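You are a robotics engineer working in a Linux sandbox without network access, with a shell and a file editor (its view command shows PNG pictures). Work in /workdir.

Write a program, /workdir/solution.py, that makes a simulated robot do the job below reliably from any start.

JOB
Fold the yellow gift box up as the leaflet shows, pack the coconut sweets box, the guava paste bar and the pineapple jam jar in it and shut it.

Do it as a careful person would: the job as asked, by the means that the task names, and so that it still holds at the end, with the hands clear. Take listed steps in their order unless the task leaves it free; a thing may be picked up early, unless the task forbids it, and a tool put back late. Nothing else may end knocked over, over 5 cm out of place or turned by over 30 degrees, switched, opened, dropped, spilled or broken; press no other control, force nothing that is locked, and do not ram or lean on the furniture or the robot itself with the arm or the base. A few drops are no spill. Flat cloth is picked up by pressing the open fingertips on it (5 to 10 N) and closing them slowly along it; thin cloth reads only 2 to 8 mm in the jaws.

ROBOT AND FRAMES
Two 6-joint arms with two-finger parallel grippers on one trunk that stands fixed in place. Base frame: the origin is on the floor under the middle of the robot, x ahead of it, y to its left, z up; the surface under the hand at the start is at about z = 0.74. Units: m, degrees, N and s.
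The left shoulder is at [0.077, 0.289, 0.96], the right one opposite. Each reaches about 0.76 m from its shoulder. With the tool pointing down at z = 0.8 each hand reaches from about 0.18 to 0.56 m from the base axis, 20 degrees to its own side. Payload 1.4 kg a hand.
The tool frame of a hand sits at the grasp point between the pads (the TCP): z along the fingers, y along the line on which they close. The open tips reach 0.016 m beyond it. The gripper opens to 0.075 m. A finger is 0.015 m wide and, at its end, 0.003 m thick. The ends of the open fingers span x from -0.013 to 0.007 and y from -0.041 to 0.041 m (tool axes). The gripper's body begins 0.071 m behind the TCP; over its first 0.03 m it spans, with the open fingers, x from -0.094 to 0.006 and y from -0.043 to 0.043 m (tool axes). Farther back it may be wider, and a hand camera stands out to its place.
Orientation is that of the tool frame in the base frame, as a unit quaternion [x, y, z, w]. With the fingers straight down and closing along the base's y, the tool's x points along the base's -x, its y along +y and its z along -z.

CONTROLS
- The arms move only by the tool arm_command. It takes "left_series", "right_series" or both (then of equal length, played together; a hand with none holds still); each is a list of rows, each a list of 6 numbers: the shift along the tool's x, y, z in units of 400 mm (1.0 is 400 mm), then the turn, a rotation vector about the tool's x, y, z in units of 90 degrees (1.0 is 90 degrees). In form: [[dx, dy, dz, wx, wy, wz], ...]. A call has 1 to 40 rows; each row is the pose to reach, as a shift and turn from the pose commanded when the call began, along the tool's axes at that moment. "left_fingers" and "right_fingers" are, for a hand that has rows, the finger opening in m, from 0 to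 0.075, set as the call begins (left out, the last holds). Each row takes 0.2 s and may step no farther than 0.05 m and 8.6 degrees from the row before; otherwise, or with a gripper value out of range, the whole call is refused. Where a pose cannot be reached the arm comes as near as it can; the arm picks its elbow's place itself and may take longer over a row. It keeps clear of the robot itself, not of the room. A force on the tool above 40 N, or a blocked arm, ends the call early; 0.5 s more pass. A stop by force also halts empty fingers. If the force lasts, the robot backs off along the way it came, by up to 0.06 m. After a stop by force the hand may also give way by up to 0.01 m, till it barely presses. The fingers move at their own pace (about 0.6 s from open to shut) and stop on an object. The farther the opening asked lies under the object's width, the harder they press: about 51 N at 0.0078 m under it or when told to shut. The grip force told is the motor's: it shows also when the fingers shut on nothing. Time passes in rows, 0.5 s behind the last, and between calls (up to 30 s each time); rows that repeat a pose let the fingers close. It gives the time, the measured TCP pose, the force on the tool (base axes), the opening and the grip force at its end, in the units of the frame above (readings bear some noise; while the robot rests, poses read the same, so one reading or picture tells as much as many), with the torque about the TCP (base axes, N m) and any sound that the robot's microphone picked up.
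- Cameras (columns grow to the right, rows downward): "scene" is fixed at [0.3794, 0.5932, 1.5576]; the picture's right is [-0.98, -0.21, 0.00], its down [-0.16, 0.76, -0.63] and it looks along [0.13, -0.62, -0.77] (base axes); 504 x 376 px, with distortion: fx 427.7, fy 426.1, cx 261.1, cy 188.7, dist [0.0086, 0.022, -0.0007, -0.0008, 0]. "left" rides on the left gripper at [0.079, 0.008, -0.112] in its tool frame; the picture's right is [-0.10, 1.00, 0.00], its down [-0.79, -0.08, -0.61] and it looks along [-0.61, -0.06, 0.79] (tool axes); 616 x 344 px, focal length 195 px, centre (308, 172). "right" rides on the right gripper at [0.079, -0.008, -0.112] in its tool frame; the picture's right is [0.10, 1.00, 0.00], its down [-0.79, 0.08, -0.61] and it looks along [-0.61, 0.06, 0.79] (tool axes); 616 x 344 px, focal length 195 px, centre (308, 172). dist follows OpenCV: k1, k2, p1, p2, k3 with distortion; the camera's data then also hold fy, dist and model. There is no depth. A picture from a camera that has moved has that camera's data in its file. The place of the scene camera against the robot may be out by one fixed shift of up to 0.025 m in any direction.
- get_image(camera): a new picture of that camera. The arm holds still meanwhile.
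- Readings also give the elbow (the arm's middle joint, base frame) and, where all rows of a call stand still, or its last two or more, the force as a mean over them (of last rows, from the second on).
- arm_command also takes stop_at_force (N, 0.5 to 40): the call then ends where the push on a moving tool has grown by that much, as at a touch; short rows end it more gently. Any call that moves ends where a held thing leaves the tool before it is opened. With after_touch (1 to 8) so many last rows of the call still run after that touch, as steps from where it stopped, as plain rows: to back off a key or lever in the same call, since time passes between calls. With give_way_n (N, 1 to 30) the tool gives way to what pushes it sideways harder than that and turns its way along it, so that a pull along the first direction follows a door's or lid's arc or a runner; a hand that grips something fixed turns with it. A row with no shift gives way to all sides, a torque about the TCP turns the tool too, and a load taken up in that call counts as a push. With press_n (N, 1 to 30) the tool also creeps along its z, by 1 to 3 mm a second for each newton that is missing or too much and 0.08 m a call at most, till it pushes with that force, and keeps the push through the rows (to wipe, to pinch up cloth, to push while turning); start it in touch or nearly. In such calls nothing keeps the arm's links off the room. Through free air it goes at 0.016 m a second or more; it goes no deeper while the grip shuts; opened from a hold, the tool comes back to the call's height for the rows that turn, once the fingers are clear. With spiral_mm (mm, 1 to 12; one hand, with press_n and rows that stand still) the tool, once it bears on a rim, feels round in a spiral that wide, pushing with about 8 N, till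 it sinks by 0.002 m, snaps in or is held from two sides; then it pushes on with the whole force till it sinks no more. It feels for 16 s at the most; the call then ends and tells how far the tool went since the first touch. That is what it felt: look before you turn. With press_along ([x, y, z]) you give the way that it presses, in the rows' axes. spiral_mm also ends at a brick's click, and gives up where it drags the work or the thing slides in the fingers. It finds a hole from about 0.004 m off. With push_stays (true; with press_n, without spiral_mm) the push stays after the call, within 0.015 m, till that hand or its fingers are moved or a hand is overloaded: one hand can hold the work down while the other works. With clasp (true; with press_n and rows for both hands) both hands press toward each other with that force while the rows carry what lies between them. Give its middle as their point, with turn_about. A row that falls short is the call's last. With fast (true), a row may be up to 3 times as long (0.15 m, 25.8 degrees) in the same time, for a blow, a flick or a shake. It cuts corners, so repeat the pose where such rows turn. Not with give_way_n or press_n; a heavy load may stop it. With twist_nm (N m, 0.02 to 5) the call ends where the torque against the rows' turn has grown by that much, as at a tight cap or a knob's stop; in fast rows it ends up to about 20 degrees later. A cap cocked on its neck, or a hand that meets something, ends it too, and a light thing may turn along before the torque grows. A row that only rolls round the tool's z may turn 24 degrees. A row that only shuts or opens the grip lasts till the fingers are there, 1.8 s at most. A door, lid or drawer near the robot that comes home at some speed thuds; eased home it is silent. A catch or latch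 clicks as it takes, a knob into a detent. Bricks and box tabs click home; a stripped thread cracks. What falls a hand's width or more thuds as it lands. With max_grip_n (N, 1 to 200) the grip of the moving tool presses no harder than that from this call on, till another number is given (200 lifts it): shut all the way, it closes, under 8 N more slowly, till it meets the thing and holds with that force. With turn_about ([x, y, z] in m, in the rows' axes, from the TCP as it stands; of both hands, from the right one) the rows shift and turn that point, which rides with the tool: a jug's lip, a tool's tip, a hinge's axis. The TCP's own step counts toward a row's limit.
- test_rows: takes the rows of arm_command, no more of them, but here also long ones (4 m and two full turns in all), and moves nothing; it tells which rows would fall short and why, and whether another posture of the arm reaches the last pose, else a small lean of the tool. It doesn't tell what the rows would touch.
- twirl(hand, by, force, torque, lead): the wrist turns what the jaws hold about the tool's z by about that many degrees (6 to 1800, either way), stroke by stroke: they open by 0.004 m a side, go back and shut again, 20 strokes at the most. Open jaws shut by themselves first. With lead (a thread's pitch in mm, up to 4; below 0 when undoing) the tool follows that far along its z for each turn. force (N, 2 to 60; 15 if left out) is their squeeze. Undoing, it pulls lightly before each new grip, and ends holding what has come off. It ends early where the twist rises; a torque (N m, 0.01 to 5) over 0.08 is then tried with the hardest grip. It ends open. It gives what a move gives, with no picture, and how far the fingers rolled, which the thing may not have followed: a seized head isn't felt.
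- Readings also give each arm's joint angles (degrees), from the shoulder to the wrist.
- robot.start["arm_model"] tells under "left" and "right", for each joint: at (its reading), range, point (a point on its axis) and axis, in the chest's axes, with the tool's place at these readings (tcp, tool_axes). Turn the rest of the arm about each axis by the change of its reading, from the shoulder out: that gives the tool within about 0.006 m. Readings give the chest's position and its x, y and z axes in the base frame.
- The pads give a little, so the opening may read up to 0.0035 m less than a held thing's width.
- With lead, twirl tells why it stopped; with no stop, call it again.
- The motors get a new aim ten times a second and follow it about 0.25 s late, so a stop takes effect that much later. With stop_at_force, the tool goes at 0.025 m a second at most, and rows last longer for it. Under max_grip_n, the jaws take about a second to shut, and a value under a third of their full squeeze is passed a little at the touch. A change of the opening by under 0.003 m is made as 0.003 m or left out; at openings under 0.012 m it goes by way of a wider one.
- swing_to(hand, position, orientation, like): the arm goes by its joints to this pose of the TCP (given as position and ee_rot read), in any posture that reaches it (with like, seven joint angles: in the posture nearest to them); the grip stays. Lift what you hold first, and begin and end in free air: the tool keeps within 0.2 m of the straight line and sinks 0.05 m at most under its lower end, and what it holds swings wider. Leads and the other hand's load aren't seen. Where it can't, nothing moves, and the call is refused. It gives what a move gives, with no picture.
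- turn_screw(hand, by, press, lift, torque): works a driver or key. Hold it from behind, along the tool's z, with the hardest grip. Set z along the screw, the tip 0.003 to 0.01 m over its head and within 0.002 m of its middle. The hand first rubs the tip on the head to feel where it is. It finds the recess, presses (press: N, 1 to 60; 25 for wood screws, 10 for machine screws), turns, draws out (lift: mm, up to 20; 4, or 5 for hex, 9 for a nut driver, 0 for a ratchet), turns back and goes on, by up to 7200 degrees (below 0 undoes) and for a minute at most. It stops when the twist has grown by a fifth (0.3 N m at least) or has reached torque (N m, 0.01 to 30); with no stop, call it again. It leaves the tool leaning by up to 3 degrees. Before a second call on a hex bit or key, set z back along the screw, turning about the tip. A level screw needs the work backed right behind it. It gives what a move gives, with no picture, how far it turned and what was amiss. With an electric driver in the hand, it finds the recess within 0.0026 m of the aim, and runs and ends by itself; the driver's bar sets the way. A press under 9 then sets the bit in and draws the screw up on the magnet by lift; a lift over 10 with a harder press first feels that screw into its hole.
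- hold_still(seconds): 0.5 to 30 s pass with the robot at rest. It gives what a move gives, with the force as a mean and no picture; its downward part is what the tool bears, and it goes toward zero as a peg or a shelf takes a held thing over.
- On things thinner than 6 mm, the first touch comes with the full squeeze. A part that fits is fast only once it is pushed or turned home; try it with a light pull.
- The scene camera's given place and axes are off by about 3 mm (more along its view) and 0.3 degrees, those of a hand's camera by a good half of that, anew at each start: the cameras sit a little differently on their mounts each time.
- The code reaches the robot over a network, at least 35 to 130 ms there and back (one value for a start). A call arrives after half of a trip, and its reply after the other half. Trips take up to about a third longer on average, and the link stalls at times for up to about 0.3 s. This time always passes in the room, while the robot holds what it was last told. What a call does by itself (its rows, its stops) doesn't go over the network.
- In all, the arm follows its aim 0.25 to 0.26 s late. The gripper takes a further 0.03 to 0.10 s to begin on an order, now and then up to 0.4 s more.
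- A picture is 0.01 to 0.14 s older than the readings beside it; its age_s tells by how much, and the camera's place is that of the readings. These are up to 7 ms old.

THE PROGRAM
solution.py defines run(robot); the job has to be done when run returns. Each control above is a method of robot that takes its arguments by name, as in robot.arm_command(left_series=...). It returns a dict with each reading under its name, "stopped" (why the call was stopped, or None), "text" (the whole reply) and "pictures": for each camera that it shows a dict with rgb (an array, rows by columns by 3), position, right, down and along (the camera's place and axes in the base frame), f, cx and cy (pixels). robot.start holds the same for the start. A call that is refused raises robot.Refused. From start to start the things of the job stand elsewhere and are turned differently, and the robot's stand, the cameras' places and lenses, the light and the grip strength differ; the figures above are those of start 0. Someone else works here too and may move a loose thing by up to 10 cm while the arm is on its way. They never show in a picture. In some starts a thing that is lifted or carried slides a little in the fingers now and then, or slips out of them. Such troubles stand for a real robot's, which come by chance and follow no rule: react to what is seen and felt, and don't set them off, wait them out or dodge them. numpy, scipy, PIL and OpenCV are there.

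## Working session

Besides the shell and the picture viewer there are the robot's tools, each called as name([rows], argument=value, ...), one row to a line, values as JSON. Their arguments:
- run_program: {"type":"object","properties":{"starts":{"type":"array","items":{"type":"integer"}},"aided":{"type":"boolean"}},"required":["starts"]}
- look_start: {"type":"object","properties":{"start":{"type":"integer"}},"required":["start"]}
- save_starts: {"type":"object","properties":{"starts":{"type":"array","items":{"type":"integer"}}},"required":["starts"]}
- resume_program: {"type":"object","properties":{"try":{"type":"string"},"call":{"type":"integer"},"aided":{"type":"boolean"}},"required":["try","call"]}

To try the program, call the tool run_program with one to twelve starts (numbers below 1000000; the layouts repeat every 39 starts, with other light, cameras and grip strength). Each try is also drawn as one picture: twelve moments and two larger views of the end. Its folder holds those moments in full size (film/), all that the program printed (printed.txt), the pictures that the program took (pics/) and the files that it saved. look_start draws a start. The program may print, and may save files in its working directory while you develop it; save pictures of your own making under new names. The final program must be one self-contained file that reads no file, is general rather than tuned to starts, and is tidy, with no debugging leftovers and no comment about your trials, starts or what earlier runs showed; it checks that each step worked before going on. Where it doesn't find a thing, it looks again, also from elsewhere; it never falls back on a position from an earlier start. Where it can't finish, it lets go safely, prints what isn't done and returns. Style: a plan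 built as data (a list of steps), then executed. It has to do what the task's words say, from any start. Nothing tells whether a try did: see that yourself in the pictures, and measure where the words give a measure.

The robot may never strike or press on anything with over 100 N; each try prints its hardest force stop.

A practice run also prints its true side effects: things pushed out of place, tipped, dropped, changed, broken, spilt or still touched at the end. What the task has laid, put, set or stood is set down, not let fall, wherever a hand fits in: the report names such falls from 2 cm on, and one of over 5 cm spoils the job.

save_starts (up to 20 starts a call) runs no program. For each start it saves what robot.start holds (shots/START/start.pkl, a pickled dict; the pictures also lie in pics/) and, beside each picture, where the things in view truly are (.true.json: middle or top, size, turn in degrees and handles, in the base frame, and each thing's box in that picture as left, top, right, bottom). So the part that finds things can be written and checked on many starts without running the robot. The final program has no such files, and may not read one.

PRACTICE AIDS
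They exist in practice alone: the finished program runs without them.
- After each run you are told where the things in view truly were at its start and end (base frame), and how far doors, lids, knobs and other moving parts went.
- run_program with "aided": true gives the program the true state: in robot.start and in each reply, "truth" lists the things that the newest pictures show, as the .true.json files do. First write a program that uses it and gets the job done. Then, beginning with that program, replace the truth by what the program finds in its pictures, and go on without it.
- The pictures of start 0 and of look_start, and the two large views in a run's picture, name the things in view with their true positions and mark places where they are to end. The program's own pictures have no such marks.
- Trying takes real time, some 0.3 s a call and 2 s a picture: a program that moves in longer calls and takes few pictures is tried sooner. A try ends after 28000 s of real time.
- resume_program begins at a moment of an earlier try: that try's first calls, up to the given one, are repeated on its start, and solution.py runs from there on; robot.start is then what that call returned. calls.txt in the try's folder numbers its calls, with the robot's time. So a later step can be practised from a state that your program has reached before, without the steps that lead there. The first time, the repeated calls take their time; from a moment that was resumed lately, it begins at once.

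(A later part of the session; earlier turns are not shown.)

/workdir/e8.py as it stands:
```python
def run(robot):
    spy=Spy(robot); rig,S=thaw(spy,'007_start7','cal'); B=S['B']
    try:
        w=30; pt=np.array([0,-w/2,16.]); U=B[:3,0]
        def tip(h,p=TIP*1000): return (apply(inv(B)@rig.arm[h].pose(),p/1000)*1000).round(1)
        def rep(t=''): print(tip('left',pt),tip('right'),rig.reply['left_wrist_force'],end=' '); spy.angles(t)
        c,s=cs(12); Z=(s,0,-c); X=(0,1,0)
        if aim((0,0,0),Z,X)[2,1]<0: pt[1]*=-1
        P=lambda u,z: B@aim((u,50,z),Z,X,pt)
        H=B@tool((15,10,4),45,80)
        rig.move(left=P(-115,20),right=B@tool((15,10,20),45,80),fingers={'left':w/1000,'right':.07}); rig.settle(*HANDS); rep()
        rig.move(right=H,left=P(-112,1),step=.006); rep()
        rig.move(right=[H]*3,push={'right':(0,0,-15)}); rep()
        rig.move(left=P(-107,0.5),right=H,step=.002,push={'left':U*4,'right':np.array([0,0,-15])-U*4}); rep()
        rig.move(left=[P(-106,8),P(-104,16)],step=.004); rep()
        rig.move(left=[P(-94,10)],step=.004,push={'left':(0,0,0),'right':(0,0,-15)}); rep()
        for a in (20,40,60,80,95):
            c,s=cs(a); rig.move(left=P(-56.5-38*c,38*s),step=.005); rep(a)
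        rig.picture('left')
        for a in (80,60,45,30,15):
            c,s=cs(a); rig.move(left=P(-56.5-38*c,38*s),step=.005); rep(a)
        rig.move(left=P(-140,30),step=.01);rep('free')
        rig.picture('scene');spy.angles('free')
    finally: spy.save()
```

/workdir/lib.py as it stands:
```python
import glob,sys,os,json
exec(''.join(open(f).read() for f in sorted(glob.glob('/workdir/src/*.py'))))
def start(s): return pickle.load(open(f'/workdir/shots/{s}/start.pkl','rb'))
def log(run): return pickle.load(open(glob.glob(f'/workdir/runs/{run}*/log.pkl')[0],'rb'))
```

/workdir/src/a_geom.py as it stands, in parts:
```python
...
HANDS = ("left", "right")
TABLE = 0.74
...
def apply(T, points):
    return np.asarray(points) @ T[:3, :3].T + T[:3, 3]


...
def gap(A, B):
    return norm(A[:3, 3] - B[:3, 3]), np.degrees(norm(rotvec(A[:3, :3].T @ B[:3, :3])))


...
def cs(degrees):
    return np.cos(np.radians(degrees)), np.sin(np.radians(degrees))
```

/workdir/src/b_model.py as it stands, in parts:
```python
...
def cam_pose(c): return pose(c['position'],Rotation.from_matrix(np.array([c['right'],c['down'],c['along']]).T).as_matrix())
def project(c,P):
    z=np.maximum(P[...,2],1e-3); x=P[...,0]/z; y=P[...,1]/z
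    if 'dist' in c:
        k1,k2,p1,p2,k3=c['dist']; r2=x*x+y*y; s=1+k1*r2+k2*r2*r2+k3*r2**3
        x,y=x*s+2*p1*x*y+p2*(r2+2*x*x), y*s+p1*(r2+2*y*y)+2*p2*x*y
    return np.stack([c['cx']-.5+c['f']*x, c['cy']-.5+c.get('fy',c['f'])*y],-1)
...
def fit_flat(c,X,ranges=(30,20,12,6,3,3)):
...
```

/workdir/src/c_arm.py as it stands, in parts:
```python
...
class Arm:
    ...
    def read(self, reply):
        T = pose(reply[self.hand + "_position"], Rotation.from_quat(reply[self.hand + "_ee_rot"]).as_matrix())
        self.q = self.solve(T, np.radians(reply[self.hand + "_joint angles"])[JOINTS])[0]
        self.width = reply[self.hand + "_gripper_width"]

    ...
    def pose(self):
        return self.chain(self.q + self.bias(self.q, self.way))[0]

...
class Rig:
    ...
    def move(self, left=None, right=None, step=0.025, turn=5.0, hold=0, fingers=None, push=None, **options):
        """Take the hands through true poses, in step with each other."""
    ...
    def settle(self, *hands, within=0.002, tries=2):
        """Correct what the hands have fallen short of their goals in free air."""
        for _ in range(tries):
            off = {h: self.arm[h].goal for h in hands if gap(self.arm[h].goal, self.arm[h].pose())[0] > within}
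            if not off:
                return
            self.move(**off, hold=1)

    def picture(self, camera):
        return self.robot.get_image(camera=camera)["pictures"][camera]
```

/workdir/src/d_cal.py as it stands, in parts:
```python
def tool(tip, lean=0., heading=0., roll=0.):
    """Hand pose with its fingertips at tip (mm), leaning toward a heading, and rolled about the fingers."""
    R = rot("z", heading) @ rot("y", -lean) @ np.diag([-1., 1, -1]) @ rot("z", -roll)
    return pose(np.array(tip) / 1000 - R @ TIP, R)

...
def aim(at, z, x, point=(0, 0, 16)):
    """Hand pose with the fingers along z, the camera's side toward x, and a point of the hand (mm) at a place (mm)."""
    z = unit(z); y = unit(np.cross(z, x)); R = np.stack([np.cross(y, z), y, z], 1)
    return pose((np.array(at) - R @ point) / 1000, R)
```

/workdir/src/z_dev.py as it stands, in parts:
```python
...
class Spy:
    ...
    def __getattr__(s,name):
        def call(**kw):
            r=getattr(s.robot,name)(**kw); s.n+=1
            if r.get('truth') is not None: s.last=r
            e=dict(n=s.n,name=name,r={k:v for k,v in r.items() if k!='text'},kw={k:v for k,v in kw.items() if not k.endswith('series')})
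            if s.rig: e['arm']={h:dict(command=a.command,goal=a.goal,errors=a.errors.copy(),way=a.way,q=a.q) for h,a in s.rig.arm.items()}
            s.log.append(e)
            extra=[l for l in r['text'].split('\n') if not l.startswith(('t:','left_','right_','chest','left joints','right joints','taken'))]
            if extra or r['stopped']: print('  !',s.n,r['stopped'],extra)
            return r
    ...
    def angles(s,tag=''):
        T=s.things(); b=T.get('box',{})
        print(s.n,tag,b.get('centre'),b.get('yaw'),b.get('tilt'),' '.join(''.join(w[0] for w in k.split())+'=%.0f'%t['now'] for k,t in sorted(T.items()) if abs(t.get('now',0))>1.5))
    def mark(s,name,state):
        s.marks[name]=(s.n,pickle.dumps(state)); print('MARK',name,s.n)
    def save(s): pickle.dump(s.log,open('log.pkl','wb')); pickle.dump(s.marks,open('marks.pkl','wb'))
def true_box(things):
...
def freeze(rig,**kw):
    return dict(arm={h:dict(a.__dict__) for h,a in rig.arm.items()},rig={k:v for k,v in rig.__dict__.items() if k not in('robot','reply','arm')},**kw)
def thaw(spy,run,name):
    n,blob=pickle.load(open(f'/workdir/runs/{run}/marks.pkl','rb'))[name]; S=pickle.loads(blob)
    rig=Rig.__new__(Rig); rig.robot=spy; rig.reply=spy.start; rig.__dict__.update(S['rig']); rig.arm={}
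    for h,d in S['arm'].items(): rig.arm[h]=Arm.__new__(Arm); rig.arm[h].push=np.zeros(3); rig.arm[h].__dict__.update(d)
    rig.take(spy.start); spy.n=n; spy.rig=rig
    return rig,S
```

resume_program(try="007_start7", call=13, aided=true)

```text
start 7: the program ran to its end; ended at 43 s after 21 calls; force stops 0; side effects: sweets box is still touched; picture: runs/014_start7/film.png
truly, at the start (base frame, m): yellow gift box middle [0.481, 0.098, 0.741], turned -84.0 degrees; coconut sweets box middle [0.59, -0.188, 0.765], turned -86.0 degrees; yellow gift box inside top [0.485, 0.099, 0.743], turned -84.0 degrees; guava paste bar middle [0.505, -0.188, 0.762], turned -86.0 degrees; pineapple jam jar middle [0.423, -0.189, 0.769], turned -89.0 degrees; yellow gift box front wall middle [0.399, 0.09, 0.741], turned to 0.0 degrees (shut 90.0, open 0.0); yellow gift box left front ear middle [0.389, 0.209, 0.741], turned to -0.0 degrees (shut 90.0, open 0.0); yellow gift box right front ear middle [0.412, -0.029, 0.741], turned to -0.0 degrees (shut 90.0, open 0.0); yellow gift box left outer wall middle [0.469, 0.222, 0.741], turned to -0.0 degrees (shut 90.0, open 0.0); yellow gift box left wall top middle [0.466, 0.25, 0.741], turned to 0.0 degrees (shut 90.0, open 0.0); sweets board middle [0.505, -0.188, 0.745], turned -89.0 degrees; yellow gift box left inner wall middle [0.463, 0.278, 0.741], turned to 0.0 degrees (shut 90.0, open 0.0); yellow gift box right inner wall middle [0.498, -0.082, 0.741], turned to 0.0 degrees (shut 90.0, open 0.0); yellow gift box right outer wall middle [0.493, -0.025, 0.741], turned to -0.0 degrees (shut 90.0, open 0.0); yellow gift box right wall top middle [0.496, -0.054, 0.741], turned to 0.0 degrees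 (shut 90.0, open 0.0); yellow gift box back wall middle [0.563, 0.106, 0.741], turned to -0.0 degrees (shut 90.0, open 0.0)
truly, at the end (base frame, m): yellow gift box middle [0.481, 0.098, 0.741], turned -85.0 degrees; coconut sweets box middle [0.59, -0.188, 0.765], turned -86.0 degrees; yellow gift box inside top [0.485, 0.099, 0.743], turned -85.0 degrees; guava paste bar middle [0.505, -0.188, 0.762], turned -86.0 degrees; yellow gift box back wall middle [0.563, 0.106, 0.741], turned to 0.0 degrees (shut 90.0, open 0.0); yellow gift box front wall middle [0.4, 0.09, 0.741], turned to 0.0 degrees (shut 90.0, open 0.0); yellow gift box left front ear middle [0.389, 0.21, 0.742], turned to 0.0 degrees (shut 90.0, open 0.0); yellow gift box right outer wall middle [0.493, -0.025, 0.741], turned to 0.0 degrees (shut 90.0, open 0.0); yellow gift box left outer wall middle [0.469, 0.222, 0.741], turned to 0.0 degrees (shut 90.0, open 0.0); yellow gift box right back ear middle [0.573, -0.013, 0.742], turned to 0.0 degrees (shut 90.0, open 0.0); yellow gift box left back ear middle [0.55, 0.225, 0.742], turned to 0.0 degrees (shut 90.0, open 0.0); yellow gift box lid middle [0.643, 0.114, 0.741], turned to -0.0 degrees (shut 90.0, open 0.0); yellow gift box right front ear middle [0.412, -0.028, 0.742], turned to 0.0 degrees (shut 90.0, open 0.0); yellow gift box right wall top middle [0.496, -0.054, 0.742], turned to -0.0 degrees (shut 90.0, open 0.0); yellow gift box left wall top middle [0.466, 0.25, 0.742], turned to -0.0 degrees (shut 90.0, open 0.0); yellow gift box right inner wall middle [0.498, -0.082, 0.742], turned to -0.0 degrees (shut 90.0, open 0.0)
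truly, parts that move: yellow gift box front wall turns from 90 (shut) to 0 (open) degrees: 0 at the start, 0 to 0 on the way, 0 at the end; yellow gift box left front ear turns from 90 (shut) to 0 (open) degrees: -0 at the start, -0 to -0 on the way, 0 at the end; yellow gift box right front ear turns from 90 (shut) to 0 (open) degrees: -0 at the start, -0 to -0 on the way, 0 at the end; yellow gift box left outer wall turns from 90 (shut) to 0 (open) degrees: -0 at the start, -0 to -0 on the way, 0 at the end; yellow gift box left wall top turns from 90 (shut) to 0 (open) degrees: 0 at the start, 0 to 0 on the way, -0 at the end; yellow gift box left inner wall turns from 90 (shut) to 0 (open) degrees: 0 at the start, 0 to 0 on the way, -0 at the end; yellow gift box right inner wall turns from 90 (shut) to 0 (open) degrees: 0 at the start, 0 to 0 on the way, -0 at the end; yellow gift box right outer wall turns from 90 (shut) to 0 (open) degrees: -0 at the start, -0 to -0 on the way, 0 at the end
d 1.0 degrees)']
[-110.1   50.4    0.3] [10.3  9.9  4.3] [-2.1, -0.2, 0.5] 22 20 [0.481, 0.098, 0.741] -84.0 0 
  ! 23 None ['left hand out of reach, approached as far as the arm can: row 1 (row 1: the arm would meet the other arm; short by 0.016 m and 1.0 degrees)']
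[-110.1   50.4    0.3] [10.3  9.9  4.3] [-0.9, -0.1, 0.4] 23 40 [0.481, 0.098, 0.741] -84.0 0 
  ! 24 None ['left hand out of reach, approached as far as the arm can: row 1 (row 1: the arm would meet the other arm; short by 0.017 m and 1.0 degrees)']
[-110.    50.4    0.4] [10.3  9.9  4.3] [-1.0, 0.7, 1.7] 24 60 [0.481, 0.098, 0.741] -84.0 0 
  ! 25 None ['left hand out of reach, approached as far as the arm can: row 1 (row 1: the arm would meet the other arm; short by 0.016 m and 1.0 degrees)']
[-109.7   50.3    0.4] [10.3  9.9  4.3] [-1.9, 0.8, 1.5] 25 80 [0.481, 0.098, 0.741] -84.0 0 
  ! 26 None ['left hand out of reach, approached as far as the arm can: row 1 (row 1: the arm would meet the other arm; short by 0.005 m and 1.0 degrees)']
[-109.6   50.3    0.4] [10.3  9.9  4.3] [-0.4, 0.9, 0.6] 26 95 [0.481, 0.098, 0.741] -84.0 0 
  ! 28 None ['left hand out of reach, approached as far as the arm can: row 1 (row 1: the arm would meet the other arm; short by 0.004 m and 1.0 degrees)']
[-109.5   50.3    0.4] [10.3  9.9  4.3] [-1.5, 1.0, 1.0] 28 80 [0.481, 0.098, 0.741] -84.0 0 
  ! 29 None ['left hand out of reach, approached as far as the arm can: row 1 (row 1: the arm would meet the other arm; short by 0.017 m and 1.0 degrees)']
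[-109.4   50.3    0.4] [10.3  9.9  4.3] [-1.3, 0.2, 0.7] 29 60 [0.481, 0.098, 0.741] -85.0 0 
  ! 30 None ['left hand out of reach, approached as far as the arm can: row 1 (row 1: the arm would meet the other arm; short by 0.015 m and 1.0 degrees)']
[-109.3   50.3    0.4] [10.2  9.9  4.3] [-0.8, 1.1, 1.7] 30 45 [0.481, 0.098, 0.741] -85.0 0 
  ! 31 None ['left hand out of reach, approached as far as the arm can: row 1 (row 1: the arm would meet the other arm; short by 0.017 m and 1.0 degrees)']
[-109.2   50.3    0.4] [10.2  9.9  4.3] [-1.4, -0.1, 1.3] 31 30 [0.481, 0.098, 0.741] -85.0 0 
  ! 32 None ['left hand out of reach, approached as far as the arm can: row 1 (row 1: the arm would meet the other arm; short by 0.016 m and 2.0 degrees)']
[-109.2   50.3    0.4] [10.2  9.9  4.3] [-0.3, 0.5, 0.2] 32 15 [0.481, 0.098, 0.741] -85.0 0 
[-136.8   49.9   26. ] [10.2  9.9  4.3] [0.7, -1.0, -1.0] 33 free [0.481, 0.098, 0.741] -85.0 0 
34 free [0.481, 0.098, 0.741] -85.0 0
```

```bash
cd /workdir && sed -i 's/B@aim((u,50,z)/B@aim((u,75,z)/; s/H=B@tool((15,10,4),45,80)/H=B@tool((-10,-45,4),45,80)/; s/right=B@tool((15,10,20),45,80)/right=B@tool((-10,-45,20),45,80)/' e8.py && python3 - <<'EOF'
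import re
p='/workdir/src/z_dev.py'; s=open(p).read()
s=s.replace("print('  !',s.n,r['stopped'],extra)","print('  !',s.n,r['stopped'],[e[-110:] for e in extra])\n            if 'out of reach' in r['text'] and name!='test_rows': raise RuntimeError('reach')")
open(p,'w').write(s)
EOF
./mk e8.py
```

```text
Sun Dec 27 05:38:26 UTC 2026
```

resume_program(try="007_start7", call=13, aided=true)

```text
start 7: the program ran to its end; ended at 47 s after 20 calls; force stops 0; side effects: sweets box is still touched; picture: runs/015_start7/film.png
truly, at the start (base frame, m): yellow gift box middle [0.481, 0.098, 0.741], turned -84.0 degrees; coconut sweets box middle [0.59, -0.188, 0.765], turned -86.0 degrees; yellow gift box inside top [0.485, 0.099, 0.743], turned -84.0 degrees; guava paste bar middle [0.505, -0.188, 0.762], turned -86.0 degrees; pineapple jam jar middle [0.423, -0.189, 0.769], turned -89.0 degrees; yellow gift box front wall middle [0.399, 0.09, 0.741], turned to 0.0 degrees (shut 90.0, open 0.0); yellow gift box left front ear middle [0.389, 0.209, 0.741], turned to -0.0 degrees (shut 90.0, open 0.0); yellow gift box right front ear middle [0.412, -0.029, 0.741], turned to -0.0 degrees (shut 90.0, open 0.0); yellow gift box left outer wall middle [0.469, 0.222, 0.741], turned to -0.0 degrees (shut 90.0, open 0.0); yellow gift box left wall top middle [0.466, 0.25, 0.741], turned to 0.0 degrees (shut 90.0, open 0.0); sweets board middle [0.505, -0.188, 0.745], turned -89.0 degrees; yellow gift box left inner wall middle [0.463, 0.278, 0.741], turned to 0.0 degrees (shut 90.0, open 0.0); yellow gift box right inner wall middle [0.498, -0.082, 0.741], turned to 0.0 degrees (shut 90.0, open 0.0); yellow gift box right outer wall middle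 [0.493, -0.025, 0.741], turned to -0.0 degrees (shut 90.0, open 0.0); yellow gift box right wall top middle [0.496, -0.054, 0.741], turned to 0.0 degrees (shut 90.0, open 0.0); yellow gift box back wall middle [0.563, 0.106, 0.741], turned to -0.0 degrees (shut 90.0, open 0.0)
truly, at the end (base frame, m): yellow gift box middle [0.483, 0.099, 0.741], turned -86.0 degrees; coconut sweets box middle [0.59, -0.188, 0.765], turned -86.0 degrees; yellow gift box inside top [0.487, 0.1, 0.743], turned -86.0 degrees; yellow gift box right outer wall middle [0.493, -0.024, 0.742], turned to 0.0 degrees (shut 90.0, open 0.0); yellow gift box left front ear middle [0.394, 0.212, 0.742], turned to 0.0 degrees (shut 90.0, open 0.0); yellow gift box front wall middle [0.402, 0.093, 0.742], turned to 0.1 degrees (shut 90.0, open 0.0); yellow gift box right front ear middle [0.412, -0.026, 0.742], turned to 0.0 degrees (shut 90.0, open 0.0); yellow gift box right wall top middle [0.495, -0.053, 0.742], turned to -0.0 degrees (shut 90.0, open 0.0); yellow gift box back wall middle [0.565, 0.105, 0.741], turned to -0.0 degrees (shut 90.0, open 0.0); yellow gift box right back ear middle [0.573, -0.014, 0.742], turned to 0.0 degrees (shut 90.0, open 0.0); yellow gift box right inner wall middle [0.497, -0.081, 0.742], turned to -0.0 degrees (shut 90.0, open 0.0); yellow gift box left outer wall middle [0.474, 0.223, 0.742], turned to 0.0 degrees (shut 90.0, open 0.0); yellow gift box left wall top middle [0.472, 0.252, 0.742], turned to -0.0 degrees (shut 90.0, open 0.0); yellow gift box left inner wall middle [0.469, 0.28, 0.742], turned to -0.0 degrees (shut 90.0, open 0.0); yellow gift box right lid wing middle [0.655, 0.007, 0.742], turned to 0.0 degrees (shut 90.0, open 0.0);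 yellow gift box lid middle [0.645, 0.112, 0.741], turned to 0.0 degrees (shut 90.0, open 0.0)
truly, parts that move: yellow gift box front wall turns from 90 (shut) to 0 (open) degrees: 0 at the start, 0 to 0.1 on the way, 0.1 at the end; yellow gift box left front ear turns from 90 (shut) to 0 (open) degrees: -0 at the start, -0 to -0 on the way, 0 at the end; yellow gift box right front ear turns from 90 (shut) to 0 (open) degrees: -0 at the start, -0 to -0 on the way, 0 at the end; yellow gift box left outer wall turns from 90 (shut) to 0 (open) degrees: -0 at the start, -0 to -0 on the way, 0 at the end; yellow gift box left wall top turns from 90 (shut) to 0 (open) degrees: 0 at the start, 0 to 0 on the way, -0 at the end; yellow gift box left inner wall turns from 90 (shut) to 0 (open) degrees: 0 at the start, 0 to 0 on the way, -0 at the end; yellow gift box right inner wall turns from 90 (shut) to 0 (open) degrees: 0 at the start, 0 to 0 on the way, -0 at the end; yellow gift box right outer wall turns from 90 (shut) to 0 (open) degrees: -0 at the start, -0 to -0 on the way, 0 at the end
[-115.8   75.4   19.3] [-11.1 -44.9  20.4] [-0.6, 0.3, 0.1] 15  [0.481, 0.098, 0.741] -84.0 0 
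[-114.2   77.     0.2] [-12.1 -44.4   7.6] [-0.3, -0.8, 0.5] 16  [0.481, 0.098, 0.741] -84.0 0 
[-113.    76.2   -0.3] [-14.3 -46.4   3. ] [-0.1, 0.0, 3.5] 17  [0.481, 0.098, 0.741] -84.0 0 
  ! 18 stopped in row 3 (right hand): the arm was blocked (hand on something outside); the commanded pose is now the measured one ['stops so far: 1', 'ow 3 (right hand): the arm was blocked (hand on something outside); the commanded pose is now the measured one']
[-107.3   74.7    0.7] [-14.  -41.9   7.5] [-1.1, 0.6, 0.0] 18  [0.481, 0.098, 0.741] -85.0 0 
  ! 19 None ['stops so far: 1']
[-79.3  63.9  22.9] [-13.2 -41.3   8.4] [-1.2, 0.4, -0.6] 19  [0.483, 0.099, 0.741] -86.0 0 
  ! 20 None ['stops so far: 1']
[-87.9  72.9   8.7] [-13.2 -41.3   8.4] [-1.4, 0.8, 0.2] 20  [0.483, 0.099, 0.741] -86.0 0 
  ! 21 None ['stops so far: 1']
[-92.4  75.9  11.8] [-13.2 -41.3   8.4] [-1.0, 0.3, -1.6] 21 20 [0.483, 0.099, 0.741] -86.0 0 
  ! 22 None ['stops so far: 1']
[-85.6  75.5  23.4] [-13.2 -41.3   8.4] [0.9, -0.3, -1.1] 22 40 [0.483, 0.099, 0.741] -86.0 0 
  ! 23 None ['stops so far: 1']
[-75.7  75.5  31.9] [-13.2 -41.3   8.4] [-1.5, 1.0, 0.7] 23 60 [0.483, 0.099, 0.741] -86.0 0 
  ! 24 None ['stops so far: 1']
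[-62.6  76.7  36.4] [-13.2 -41.3   8.4] [-2.1, 0.9, 0.5] 24 80 [0.483, 0.099, 0.741] -86.0 0 
  ! 25 None ['stops so far: 1']
[-53.8  76.7  37.4] [-13.2 -41.3   8.4] [-2.2, 0.0, 0.2] 25 95 [0.483, 0.099, 0.741] -86.0 0 
  ! 27 None ['stops so far: 1']
[-65.2  77.4  35.4] [-13.3 -41.3   8.4] [2.0, -0.9, -0.3] 27 80 [0.483, 0.099, 0.741] -86.0 0 
  ! 28 None ['stops so far: 1']
[-76.   76.5  31.6] [-13.3 -41.3   8.4] [2.3, -1.0, 0.0] 28 60 [0.483, 0.099, 0.741] -86.0 0 
  ! 29 None ['stops so far: 1']
[-84.7  77.8  24.5] [-13.3 -41.3   8.4] [0.7, -1.3, -0.6] 29 45 [0.483, 0.099, 0.741] -86.0 0 
  ! 30 None ['stops so far: 1']
[-89.9  77.4  18. ] [-13.3 -41.3   8.4] [0.1, 0.1, 0.2] 30 30 [0.483, 0.099, 0.741] -86.0 0 
  ! 31 None ['stops so far: 1']
[-94.7  77.2   7. ] [-13.3 -41.3   8.4] [0.5, 0.3, 0.8] 31 15 [0.483, 0.099, 0.741] -86.0 0 
  ! 32 None ['stops so far: 1']
[-138.3   75.7   29. ] [-13.3 -41.3   8.4] [1.4, -0.6, 0.1] 32 free [0.483, 0.099, 0.741] -86.0 0 
33 free [0.483, 0.099, 0.741] -86.0 0
```

```bash
cd /workdir && python3 -c "
from lib import *
for run in ('012','013','015'):
  for e in log(run)[:7]:
    if 'arm' not in e or e['name']!='arm_command': continue
    r=e['r']; out=[]
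    for h in HANDS:
        T=pose(r[h+'_position'],Rotation.from_quat(r[h+'_ee_rot']).as_matrix()); g=gap(T,e['arm'][h]['command']); out.append((round(g[0]*1000,1),round(g[1],1),r[h+'_wrist_force']))
    print(run,e['n'],r['t'],out)
"
```

```text
012 14 24.9 [(np.float64(5.9), np.float64(2.6), [0.1, -1.2, 1.2]), (np.float64(13.0), np.float64(2.4), [-1.4, -1.2, 0.6])]
012 15 25.9 [(np.float64(4.8), np.float64(1.1), [-0.4, 0.4, 0.4]), (np.float64(9.2), np.float64(1.0), [-1.7, -1.1, 0.6])]
012 16 27.0 [(np.float64(4.6), np.float64(1.1), [-1.1, 2.5, 1.2]), (np.float64(10.2), np.float64(1.0), [-1.4, -1.3, 0.1])]
012 17 28.2 [(np.float64(4.6), np.float64(1.1), [-1.1, 1.9, 0.8]), (np.float64(20.9), np.float64(1.2), [-1.6, -0.4, 3.0])]
012 18 29.7 [(np.float64(4.4), np.float64(1.0), [-0.5, 1.4, 1.8]), (np.float64(109.6), np.float64(15.9), [-2.1, -1.3, 14.6])]
012 19 31.1 [(np.float64(10.3), np.float64(1.4), [-3.0, -0.3, 5.3]), (np.float64(109.4), np.float64(15.8), [-1.8, -1.8, 16.5])]
012 20 32.2 [(np.float64(12.2), np.float64(1.6), [-7.5, 0.7, 8.8]), (np.float64(109.5), np.float64(16.0), [-1.6, -1.7, 15.6])]
013 14 24.9 [(np.float64(3.8), np.float64(2.1), [-1.7, -0.1, 0.6]), (np.float64(12.1), np.float64(2.8), [-1.9, -0.8, -0.4])]
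013 15 26.1 [(np.float64(10.0), np.float64(1.4), [0.3, -0.7, 1.1]), (np.float64(8.6), np.float64(1.1), [-2.4, -0.9, -0.7])]
013 16 27.4 [(np.float64(36.9), np.float64(5.1), [-5.0, 0.9, 16.1]), (np.float64(8.5), np.float64(1.1), [-2.8, -1.7, -0.7])]
013 17 34.5 [(np.float64(38.9), np.float64(5.9), [-2.6, 0.6, 14.6]), (np.float64(7.8), np.float64(1.1), [-3.4, -0.8, -0.3])]
013 18 36.5 [(np.float64(37.7), np.float64(5.5), [-2.6, -0.1, 13.5]), (np.float64(7.7), np.float64(1.1), [-3.1, -0.8, -0.4])]
013 19 37.7 [(np.float64(35.8), np.float64(4.8), [-2.7, -0.6, 14.2]), (np.float64(7.7), np.float64(1.1), [-2.8, -1.3, -0.6])]
013 20 39.0 [(np.float64(35.9), np.float64(4.0), [-4.2, 0.7, 14.5]), (np.float64(7.6), np.float64(1.2), [-2.1, -0.8, -0.4])]
015 14 24.8 [(np.float64(2.5), np.float64(2.1), [-1.2, 0.1, 0.8]), (np.float64(8.6), np.float64(1.9), [-1.4, -0.9, 0.7])]
015 15 25.8 [(np.float64(2.8), np.float64(1.5), [-0.6, 0.3, 0.1]), (np.float64(8.0), np.float64(1.6), [-1.6, -1.0, 0.6])]
015 16 27.3 [(np.float64(9.3), np.float64(1.3), [-0.3, -0.8, 0.5]), (np.float64(17.5), np.float64(0.7), [-0.9, -1.0, 3.2])]
015 17 28.7 [(np.float64(9.8), np.float64(1.3), [-0.1, 0.0, 3.5]), (np.float64(116.6), np.float64(18.3), [-3.2, -1.3, 19.5])]
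015 18 30.5 [(np.float64(27.4), np.float64(4.9), [-1.1, 0.6, 0.0]), (np.float64(144.0), np.float64(24.2), [-0.6, -1.9, 4.9])]
015 19 32.2 [(np.float64(14.7), np.float64(1.5), [-1.2, 0.4, -0.6]), (np.float64(1.3), np.float64(0.4), [0.5, 0.1, 1.7])]
015 20 33.5 [(np.float64(4.2), np.float64(1.7), [-1.4, 0.8, 0.2]), (np.float64(1.3), np.float64(0.4), [-0.1, 1.0, 1.9])]
```

```bash
cd /workdir && sed -i "s/(0,0,-15)/(0,0,-9)/g; s/\[0,0,-15\])-U\*4/[0,0,-9])-U*2/; s/'left':U\*4/'left':U*3/" e8.py && python3 - <<'EOF'
p='/workdir/src/z_dev.py'; s=open(p).read()
s=s.replace("'taken'))","'taken','stops so far'))")
open(p,'w').write(s)
EOF
./mk e8.py
```

```text
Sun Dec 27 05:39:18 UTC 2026
```

resume_program(try="007_start7", call=13, aided=true)

```text
start 7: the program ran to its end; ended at 46 s after 20 calls; force stops 0; side effects: sweets box is still touched; picture: runs/016_start7/film.png
truly, at the start (base frame, m): yellow gift box middle [0.481, 0.098, 0.741], turned -84.0 degrees; coconut sweets box middle [0.59, -0.188, 0.765], turned -86.0 degrees; yellow gift box inside top [0.485, 0.099, 0.743], turned -84.0 degrees; guava paste bar middle [0.505, -0.188, 0.762], turned -86.0 degrees; pineapple jam jar middle [0.423, -0.189, 0.769], turned -89.0 degrees; yellow gift box front wall middle [0.399, 0.09, 0.741], turned to 0.0 degrees (shut 90.0, open 0.0); yellow gift box left front ear middle [0.389, 0.209, 0.741], turned to -0.0 degrees (shut 90.0, open 0.0); yellow gift box right front ear middle [0.412, -0.029, 0.741], turned to -0.0 degrees (shut 90.0, open 0.0); yellow gift box left outer wall middle [0.469, 0.222, 0.741], turned to -0.0 degrees (shut 90.0, open 0.0); yellow gift box left wall top middle [0.466, 0.25, 0.741], turned to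 0.0 degrees (shut 90.0, open 0.0); sweets board middle [0.505, -0.188, 0.745], turned -89.0 degrees; yellow gift box left inner wall middle [0.463, 0.278, 0.741], turned to 0.0 degrees (shut 90.0, open 0.0); yellow gift box right inner wall middle [0.498, -0.082, 0.741], turned to 0.0 degrees (shut 90.0, open 0.0); yellow gift box right outer wall middle [0.493, -0.025, 0.741], turned to -0.0 degrees (shut 90.0, open 0.0); yellow gift box right wall top middle [0.496, -0.054, 0.741], turned to 0.0 degrees (shut 90.0, open 0.0); yellow gift box back wall middle [0.563, 0.106, 0.741], turned to -0.0 degrees (shut 90.0, open 0.0)
truly, at the end (base frame, m): yellow gift box middle [0.482, 0.099, 0.741], turned -85.0 degrees; coconut sweets box middle [0.59, -0.188, 0.765], turned -86.0 degrees; yellow gift box inside top [0.486, 0.099, 0.743], turned -85.0 degrees; guava paste bar middle [0.505, -0.188, 0.762], turned -86.0 degrees; yellow gift box right outer wall middle [0.493, -0.025, 0.741], turned to 0.0 degrees (shut 90.0, open 0.0); yellow gift box left front ear middle [0.391, 0.211, 0.742], turned to 0.0 degrees (shut 90.0, open 0.0); yellow gift box front wall middle [0.401, 0.092, 0.742], turned to 1.3 degrees (shut 90.0, open 0.0); yellow gift box right front ear middle [0.412, -0.027, 0.742], turned to 0.0 degrees (shut 90.0, open 0.0); yellow gift box right wall top middle [0.496, -0.054, 0.742], turned to -0.0 degrees (shut 90.0, open 0.0); yellow gift box back wall middle [0.564, 0.106, 0.741], turned to 0.0 degrees (shut 90.0, open 0.0); yellow gift box right back ear middle [0.573, -0.013, 0.741], turned to 0.0 degrees (shut 90.0, open 0.0); yellow gift box right inner wall middle [0.498, -0.082, 0.742], turned to -0.0 degrees (shut 90.0, open 0.0);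 yellow gift box left outer wall middle [0.471, 0.222, 0.741], turned to 0.0 degrees (shut 90.0, open 0.0); yellow gift box left wall top middle [0.469, 0.251, 0.742], turned to -0.0 degrees (shut 90.0, open 0.0); yellow gift box left inner wall middle [0.467, 0.279, 0.742], turned to -0.0 degrees (shut 90.0, open 0.0); yellow gift box right lid wing middle [0.655, 0.008, 0.741], turned to 0.0 degrees (shut 90.0, open 0.0)
truly, parts that move: yellow gift box front wall turns from 90 (shut) to 0 (open) degrees: 0 at the start, 0 to 1.3 on the way, 1.3 at the end; yellow gift box left front ear turns from 90 (shut) to 0 (open) degrees: -0 at the start, -0 to -0 on the way, 0 at the end; yellow gift box right front ear turns from 90 (shut) to 0 (open) degrees: -0 at the start, -0 to -0 on the way, 0 at the end; yellow gift box left outer wall turns from 90 (shut) to 0 (open) degrees: -0 at the start, -0 to -0 on the way, 0 at the end; yellow gift box left wall top turns from 90 (shut) to 0 (open) degrees: 0 at the start, 0 to 0 on the way, -0 at the end; yellow gift box left inner wall turns from 90 (shut) to 0 (open) degrees: 0 at the start, 0 to 0 on the way, -0 at the end; yellow gift box right inner wall turns from 90 (shut) to 0 (open) degrees: 0 at the start, 0 to 0 on the way, -0 at the end; yellow gift box right outer wall turns from 90 (shut) to 0 (open) degrees: -0 at the start, -0 to -0 on the way, 0 at the end
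[-115.8   75.4   19.3] [-11.1 -44.9  20.4] [-0.6, 0.3, 0.1] 15  [0.481, 0.098, 0.741] -84.0 0 
[-114.2   77.     0.2] [-12.1 -44.4   7.6] [-0.3, -0.8, 0.5] 16  [0.481, 0.098, 0.741] -84.0 0 
[-113.    76.2   -0.3] [-12.9 -45.6   4.8] [0.1, 0.2, 2.4] 17  [0.481, 0.098, 0.741] -84.0 0 
[-105.7   75.2    0.4] [-14.6 -43.6   4.6] [-5.1, 1.1, 1.7] 18  [0.482, 0.098, 0.741] -85.0 0 
[-87.9  66.5  20.4] [-14.4 -43.8   4.5] [-1.2, 0.3, -0.5] 19  [0.482, 0.099, 0.741] -85.0 0 
[-90.4  72.6   8.5] [-14.4 -43.8   4.5] [-1.5, 0.9, 0.1] 20  [0.482, 0.099, 0.741] -85.0 0 
[-93.6  75.5  11.1] [-14.4 -43.8   4.5] [-1.1, 0.4, -1.7] 21 20 [0.482, 0.099, 0.741] -85.0 0 
[-87.4  75.   23.6] [-14.4 -43.8   4.5] [0.8, -0.2, -1.1] 22 40 [0.482, 0.099, 0.741] -85.0 0 
[-77.   75.1  31.8] [-14.4 -43.7   4.5] [-1.4, 1.0, 0.6] 23 60 [0.482, 0.099, 0.741] -85.0 0 
[-63.9  75.5  36.7] [-14.4 -43.7   4.5] [-2.1, -0.6, -0.5] 24 80 [0.482, 0.099, 0.741] -85.0 0 
[-55.1  75.4  37.5] [-14.4 -43.7   4.5] [-2.3, 1.7, 0.4] 25 95 [0.482, 0.099, 0.741] -85.0 0 
[-65.4  76.3  35.7] [-14.4 -43.7   4.5] [1.0, -0.2, -0.5] 27 80 [0.482, 0.099, 0.741] -85.0 0 
[-76.8  75.6  31.9] [-14.4 -43.7   4.5] [2.1, -1.9, -1.0] 28 60 [0.482, 0.099, 0.741] -85.0 0 
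[-85.8  76.7  24.5] [-14.4 -43.7   4.5] [2.0, -1.3, -1.1] 29 45 [0.482, 0.099, 0.741] -85.0 0 
[-90.4  75.6  19. ] [-14.4 -43.7   4.5] [-0.1, 0.0, 0.4] 30 30 [0.482, 0.099, 0.741] -85.0 0 
[-96.   76.7   7.7] [-14.4 -43.7   4.5] [1.4, 0.6, 0.9] 31 15 [0.482, 0.099, 0.741] -85.0 0 
[-139.1   74.9   29.6] [-14.4 -43.6   4.5] [0.8, -0.6, -0.7] 32 free [0.482, 0.099, 0.741] -85.0 0 
33 free [0.482, 0.099, 0.741] -85.0 0
```

```bash
cd /workdir && sed -i "s/c,s=cs(12)/c,s=cs(-2)/; s/if aim((0,0,0),Z,X)\[2,1\]<0: pt\[1\]\*=-1/if aim((0,0,0),Z,X)[0,1]<0: pt[1]*=-1/; s/P(-112,1)/P(-110,-1)/; s/P(-107,0.5)/P(-107,-1.5)/; s/'left':U\*3/'left':U*4/; s/rig.move(left=\[P(-106,8),P(-104,16)\],step=.004); rep()/rig.move(left=P(-107,4),step=.003); rep(); rig.move(left=P(-105,14),step=.004); rep()/" e8.py && ./mk e8.py
```

```text
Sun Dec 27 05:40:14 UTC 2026
```

resume_program(try="007_start7", call=13, aided=true)

```text
start 7: the program ran to its end; ended at 48 s after 22 calls; force stops 0; side effects: sweets box is still touched; picture: runs/017_start7/film.png
truly, at the start (base frame, m): yellow gift box middle [0.481, 0.098, 0.741], turned -84.0 degrees; coconut sweets box middle [0.59, -0.188, 0.765], turned -86.0 degrees; yellow gift box inside top [0.485, 0.099, 0.743], turned -84.0 degrees; guava paste bar middle [0.505, -0.188, 0.762], turned -86.0 degrees; pineapple jam jar middle [0.423, -0.189, 0.769], turned -89.0 degrees; yellow gift box front wall middle [0.399, 0.09, 0.741], turned to 0.0 degrees (shut 90.0, open 0.0); yellow gift box left front ear middle [0.389, 0.209, 0.741], turned to -0.0 degrees (shut 90.0, open 0.0); yellow gift box right front ear middle [0.412, -0.029, 0.741], turned to -0.0 degrees (shut 90.0, open 0.0); yellow gift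 box left outer wall middle [0.469, 0.222, 0.741], turned to -0.0 degrees (shut 90.0, open 0.0); yellow gift box left wall top middle [0.466, 0.25, 0.741], turned to 0.0 degrees (shut 90.0, open 0.0); sweets board middle [0.505, -0.188, 0.745], turned -89.0 degrees; yellow gift box left inner wall middle [0.463, 0.278, 0.741], turned to 0.0 degrees (shut 90.0, open 0.0); yellow gift box right inner wall middle [0.498, -0.082, 0.741], turned to 0.0 degrees (shut 90.0, open 0.0); yellow gift box right outer wall middle [0.493, -0.025, 0.741], turned to -0.0 degrees (shut 90.0, open 0.0); yellow gift box right wall top middle [0.496, -0.054, 0.741], turned to 0.0 degrees (shut 90.0, open 0.0); yellow gift box back wall middle [0.563, 0.106, 0.741], turned to -0.0 degrees (shut 90.0, open 0.0)
truly, at the end (base frame, m): yellow gift box middle [0.481, 0.099, 0.741], turned -84.0 degrees; coconut sweets box middle [0.59, -0.188, 0.765], turned -86.0 degrees; yellow gift box inside top [0.485, 0.099, 0.743], turned -84.0 degrees; yellow gift box right outer wall middle [0.493, -0.025, 0.741], turned to 0.0 degrees (shut 90.0, open 0.0); yellow gift box left front ear middle [0.39, 0.21, 0.742], turned to 0.0 degrees (shut 90.0, open 0.0); yellow gift box front wall middle [0.4, 0.091, 0.742], turned to 0.0 degrees (shut 90.0, open 0.0); yellow gift box right front ear middle [0.413, -0.028, 0.742], turned to 0.0 degrees (shut 90.0, open 0.0); yellow gift box right wall top middle [0.496, -0.054, 0.742], turned to -0.0 degrees (shut 90.0, open 0.0); yellow gift box back wall middle [0.563, 0.106, 0.741], turned to 0.0 degrees (shut 90.0, open 0.0); yellow gift box right back ear middle [0.573, -0.013, 0.741], turned to 0.0 degrees (shut 90.0, open 0.0); yellow gift box right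 inner wall middle [0.499, -0.082, 0.742], turned to -0.0 degrees (shut 90.0, open 0.0); yellow gift box left outer wall middle [0.469, 0.222, 0.741], turned to 0.0 degrees (shut 90.0, open 0.0); yellow gift box left wall top middle [0.467, 0.251, 0.742], turned to -0.0 degrees (shut 90.0, open 0.0); yellow gift box left inner wall middle [0.464, 0.279, 0.742], turned to -0.0 degrees (shut 90.0, open 0.0); yellow gift box right lid wing middle [0.655, 0.009, 0.741], turned to 0.0 degrees (shut 90.0, open 0.0); yellow gift box lid middle [0.643, 0.114, 0.742], turned to -0.0 degrees (shut 90.0, open 0.0)
truly, parts that move: yellow gift box front wall turns from 90 (shut) to 0 (open) degrees: 0 at the start, 0 to 0 on the way, 0 at the end; yellow gift box left front ear turns from 90 (shut) to 0 (open) degrees: -0 at the start, -0 to -0 on the way, 0 at the end; yellow gift box right front ear turns from 90 (shut) to 0 (open) degrees: -0 at the start, -0 to -0 on the way, 0 at the end; yellow gift box left outer wall turns from 90 (shut) to 0 (open) degrees: -0 at the start, -0 to -0 on the way, 0 at the end; yellow gift box left wall top turns from 90 (shut) to 0 (open) degrees: 0 at the start, 0 to 0 on the way, -0 at the end; yellow gift box left inner wall turns from 90 (shut) to 0 (open) degrees: 0 at the start, 0 to 0 on the way, -0 at the end; yellow gift box right inner wall turns from 90 (shut) to 0 (open) degrees: 0 at the start, 0 to 0 on the way, -0 at the end; yellow gift box right outer wall turns from 90 (shut) to 0 (open) degrees: -0 at the start, -0 to -0 on the way, 0 at the end
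[-114.1   74.4   18.8] [-10.7 -45.   20.7] [-1.3, 0.1, 0.2] 16  [0.481, 0.098, 0.741] -84.0 0 
[-113.    75.9    3.1] [-11.6 -44.9   7.8] [-3.1, 0.7, 3.9] 17  [0.481, 0.098, 0.741] -84.0 0 
[-112.8   76.     3. ] [-12.8 -45.9   4.9] [-2.9, 0.6, 5.5] 18  [0.481, 0.098, 0.741] -84.0 0 
[-81.1  72.    3.4] [-13.6 -45.4   5.3] [-1.8, 0.2, -0.1] 19  [0.481, 0.098, 0.741] -84.0 0 
[-81.1  70.8   4. ] [-13.6 -45.4   5.4] [2.1, -0.4, -0.9] 20  [0.481, 0.098, 0.741] -84.0 0 
[-80.9  69.6  14.3] [-13.7 -45.4   5.4] [0.3, 0.8, -2.2] 21  [0.481, 0.098, 0.741] -84.0 0 
[-95.6  76.1   8.9] [-13.7 -45.4   5.4] [-2.0, 0.7, -0.2] 22  [0.481, 0.098, 0.741] -84.0 0 
[-94.   75.1  11.7] [-13.7 -45.4   5.4] [-2.1, 1.0, 1.1] 23 20 [0.481, 0.098, 0.741] -84.0 0 
[-86.9  76.3  22.6] [-13.7 -45.4   5.4] [-0.3, 0.2, -0.5] 24 40 [0.481, 0.098, 0.741] -84.0 0 
[-75.9  75.2  32.7] [-13.7 -45.4   5.4] [-1.6, 0.8, -1.0] 25 60 [0.481, 0.098, 0.741] -84.0 0 
[-64.2  75.3  36.4] [-13.6 -45.4   5.4] [-1.2, 1.4, 0.3] 26 80 [0.481, 0.098, 0.741] -84.0 0 
[-54.2  74.5  37. ] [-13.6 -45.3   5.4] [-2.3, 0.0, 0.9] 27 95 [0.481, 0.098, 0.741] -84.0 0 
[-64.5  77.3  34.2] [-13.6 -45.3   5.4] [2.8, -0.3, 0.2] 29 80 [0.481, 0.098, 0.741] -84.0 0 
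[-77.1  76.2  30.9] [-13.6 -45.3   5.4] [2.1, -1.3, -1.5] 30 60 [0.481, 0.098, 0.741] -84.0 0 
[-85.9  76.6  24.1] [-13.5 -45.3   5.4] [1.5, -0.8, -0.7] 31 45 [0.481, 0.098, 0.741] -84.0 0 
[-89.8  75.9  18.3] [-13.5 -45.3   5.4] [1.5, -1.4, -1.1] 32 30 [0.481, 0.098, 0.741] -84.0 0 
[-95.1  77.2   9.1] [-13.5 -45.3   5.4] [0.1, 0.1, 1.0] 33 15 [0.481, 0.098, 0.741] -84.0 0 
[-141.3   75.6   28.3] [-13.5 -45.2   5.4] [2.2, -1.3, -1.2] 34 free [0.481, 0.099, 0.741] -84.0 0 
35 free [0.481, 0.099, 0.741] -84.0 0
```

```bash
cd /workdir && cat > e9.py <<'EOF'
def run(robot):
    spy=Spy(robot); rig,S=thaw(spy,'007_start7','cal'); B=S['B']
    try:
        A=rig.arm['left']
        def tips():
            w=A.width/2; return (apply(inv(B)@A.pose(),np.array([[0,-w,.016],[0,w,.016]]))*1000).round(1).tolist()
        def rep(t=''): print(tips(),round(A.width*1000,1),rig.reply['left_grip_force'],rig.reply['left_wrist_force'],end=' '); spy.angles(t)
        def P(u,z,tilt,w):
            c,s=cs(tilt); Z=(-s,0,-c); X=(0,1,0)
            pt=np.array([0,w/2,16.])
            if aim((0,0,0),Z,X)[0,1]<0: pt[1]*=-1
            return B@aim((u,45,z),Z,X,pt)
        rig.move(left=P(-46,20,-1.5,72),right=B@tool((0,-150,150),20,60),fingers={'left':.072}); rig.settle('left'); rep()
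        rig.move(left=P(-46,3,-1.5,72),step=.006); rep()
        rig.move(left=[A.goal]*3,push={'left':(0,0,-15)}); rep()
        rig.move(fingers={'left':0},hold=8,max_grip_n=8); rep('shut')
        w=A.width*1000
        rig.move(left=P(-46-(72-w)/2,3,9,A.width*1000),turn=3); rep()
        rig.move(fingers={'left':.072},hold=2); rep('open')
        rig.move(left=P(-46,30,0,72),push={'left':(0,0,0)}); rep('free')
        rig.picture('left'); spy.angles()
        spy.mark('lifted',freeze(rig,B=B))
        rig.move(left=P(-46,0,0,0)@pose((0,0,-.03)),fingers={'left':0}); rep('free')
        rig.picture('scene');spy.angles('free')
    finally: spy.save()
EOF
./mk e9.py
```

```text
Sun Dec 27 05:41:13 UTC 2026
```

resume_program(try="007_start7", call=13, aided=true)

```text
start 7: the program ran to its end; ended at 41 s after 11 calls; force stops 0; side effects: none; picture: runs/018_start7/film.png
truly, at the start (base frame, m): yellow gift box middle [0.481, 0.098, 0.741], turned -84.0 degrees; coconut sweets box middle [0.59, -0.188, 0.765], turned -86.0 degrees; yellow gift box inside top [0.485, 0.099, 0.743], turned -84.0 degrees; guava paste bar middle [0.505, -0.188, 0.762], turned -86.0 degrees; pineapple jam jar middle [0.423, -0.189, 0.769], turned -89.0 degrees; yellow gift box front wall middle [0.399, 0.09, 0.741], turned to 0.0 degrees (shut 90.0, open 0.0); yellow gift box left front ear middle [0.389, 0.209, 0.741], turned to -0.0 degrees (shut 90.0, open 0.0); yellow gift box right front ear middle [0.412, -0.029, 0.741], turned to -0.0 degrees (shut 90.0, open 0.0); yellow gift box left outer wall middle [0.469, 0.222, 0.741], turned to -0.0 degrees (shut 90.0, open 0.0); yellow gift box left wall top middle [0.466, 0.25, 0.741], turned to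 0.0 degrees (shut 90.0, open 0.0); sweets board middle [0.505, -0.188, 0.745], turned -89.0 degrees; yellow gift box left inner wall middle [0.463, 0.278, 0.741], turned to 0.0 degrees (shut 90.0, open 0.0); yellow gift box right inner wall middle [0.498, -0.082, 0.741], turned to 0.0 degrees (shut 90.0, open 0.0); yellow gift box right outer wall middle [0.493, -0.025, 0.741], turned to -0.0 degrees (shut 90.0, open 0.0); yellow gift box right wall top middle [0.496, -0.054, 0.741], turned to 0.0 degrees (shut 90.0, open 0.0); yellow gift box back wall middle [0.563, 0.106, 0.741], turned to -0.0 degrees (shut 90.0, open 0.0)
truly, at the end (base frame, m): yellow gift box middle [0.478, 0.098, 0.742], turned -84.0 degrees; coconut sweets box middle [0.59, -0.188, 0.765], turned -86.0 degrees; yellow gift box inside top [0.482, 0.098, 0.743], turned -84.0 degrees; guava paste bar middle [0.505, -0.188, 0.762], turned -86.0 degrees; pineapple jam jar middle [0.423, -0.189, 0.769], turned -89.0 degrees; yellow gift box front wall middle [0.397, 0.09, 0.742], turned to 0.0 degrees (shut 90.0, open 0.0); yellow gift box left front ear middle [0.386, 0.209, 0.742], turned to 0.0 degrees (shut 90.0, open 0.0); yellow gift box left outer wall middle [0.466, 0.221, 0.742], turned to 0.1 degrees (shut 90.0, open 0.0); yellow gift box left wall top middle [0.463, 0.25, 0.742], turned to -0.0 degrees (shut 90.0, open 0.0); yellow gift box back wall middle [0.56, 0.106, 0.742], turned to -0.0 degrees (shut 90.0, open 0.0); yellow gift box left inner wall middle [0.46, 0.278, 0.742], turned to -0.0 degrees (shut 90.0, open 0.0); yellow gift box left back ear middle [0.547, 0.225, 0.742], turned to 0.0 degrees (shut 90.0, open 0.0); yellow gift box right wall top middle [0.493, -0.054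, 0.742], turned to -0.0 degrees (shut 90.0, open 0.0); yellow gift box right inner wall middle [0.496, -0.082, 0.742], turned to -0.0 degrees (shut 90.0, open 0.0); yellow gift box right outer wall middle [0.491, -0.026, 0.742], turned to 0.0 degrees (shut 90.0, open 0.0); yellow gift box right front ear middle [0.41, -0.029, 0.742], turned to 0.0 degrees (shut 90.0, open 0.0)
truly, parts that move: yellow gift box front wall turns from 90 (shut) to 0 (open) degrees: 0 at the start, 0 to 12.3 on the way, 0 at the end; yellow gift box left front ear turns from 90 (shut) to 0 (open) degrees: -0 at the start, -0 to -0 on the way, 0 at the end; yellow gift box right front ear turns from 90 (shut) to 0 (open) degrees: -0 at the start, -0 to -0 on the way, 0 at the end; yellow gift box left outer wall turns from 90 (shut) to 0 (open) degrees: -0 at the start, -0 to 0.1 on the way, 0.1 at the end; yellow gift box left wall top turns from 90 (shut) to 0 (open) degrees: 0 at the start, 0 to 0 on the way, -0 at the end; yellow gift box left inner wall turns from 90 (shut) to 0 (open) degrees: 0 at the start, 0 to 0 on the way, -0 at the end; yellow gift box right inner wall turns from 90 (shut) to 0 (open) degrees: 0 at the start, 0 to 0 on the way, -0 at the end; yellow gift box right outer wall turns from 90 (shut) to 0 (open) degrees: -0 at the start, -0 to -0 on the way, 0 at the end
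[[-119.8, 46.0, 18.0], [-47.8, 45.8, 19.5]] 72.0 0.1 [-1.3, 0.5, 0.0] 15  [0.481, 0.098, 0.741] -84.0 0 
[[-120.5, 46.3, 0.7], [-48.5, 46.3, 2.1]] 72.0 0.0 [-1.3, 0.3, 1.8] 16  [0.481, 0.098, 0.741] -84.0 0 
[[-121.1, 45.0, -1.5], [-49.2, 45.7, -0.2]] 72.0 0.0 [-2.6, 0.5, 14.1] 17  [0.481, 0.098, 0.741] -84.0 0 
[[-111.2, 44.8, -2.1], [-53.1, 45.4, -0.2]] 58.2 10.1 [-3.1, 1.7, 16.0] 18 shut [0.479, 0.098, 0.741] -84.0 0 
[[-110.2, 44.8, 8.5], [-53.1, 45.1, 0.1]] 57.7 8.7 [-3.7, -0.6, 14.6] 19  [0.479, 0.098, 0.741] -84.0 0 fw=12
[[-123.0, 44.7, 12.8], [-52.9, 45.1, 0.3]] 71.2 0.0 [-2.5, -1.1, 16.6] 20 open [0.479, 0.098, 0.741] -84.0 0 
[[-124.2, 45.9, 29.3], [-52.4, 45.5, 27.2]] 71.8 0.1 [2.2, -1.0, -0.3] 21 free [0.478, 0.098, 0.742] -84.0 0 
22  [0.478, 0.098, 0.742] -84.0 0 
MARK lifted 22
[[-71.8, 46.7, 29.5], [-19.0, 46.7, 29.4]] 52.8 0.0 [-1.2, 1.0, -0.7] 23 free [0.478, 0.098, 0.742] -84.0 0 
24 free [0.478, 0.098, 0.742] -84.0 0
```

```bash
cd /workdir
cat > top.py <<'EOF'
from lib import *
def topview(c,T=None,x0=.2,x1=.85,y0=-.4,y1=.45,res=.001,z=TABLE):
    xs=np.arange(x1,x0,-res); ys=np.arange(y1,y0,-res)
    P=np.stack(np.broadcast_arrays(xs[:,None],ys[None],z),-1)
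    px=project(c,apply(inv(cam_pose(c) if T is None else T),P)).astype(np.float32)
    return cv2.remap(c['rgb'],px[...,0],px[...,1],cv2.INTER_LINEAR)
if __name__=='__main__':
    ims=[]
    for s in (0,7,3,12,20,31):
        S=start(s); c=S['pictures']['scene']; tr=json.load(open(f'shots/{s}/pics/000_scene.true.json'))['things']; B=true_box(tr)
        X,*r=fit_flat(c,inv(cam_pose(c))@B)
        im=topview(c,B@inv(X),res=.0016)
        for x in (.3,.4,.5,.6,.7): cv2.line(im,(0,int((.85-x)/.0016)),(20,int((.85-x)/.0016)),(255,0,0),1)
        ims.append(im)
    cv2.imwrite('v/top.png',np.vstack([np.hstack(ims[:3]),np.hstack(ims[3:])])[...,::-1])
EOF
python3 top.py
```

```text
(no output)
```

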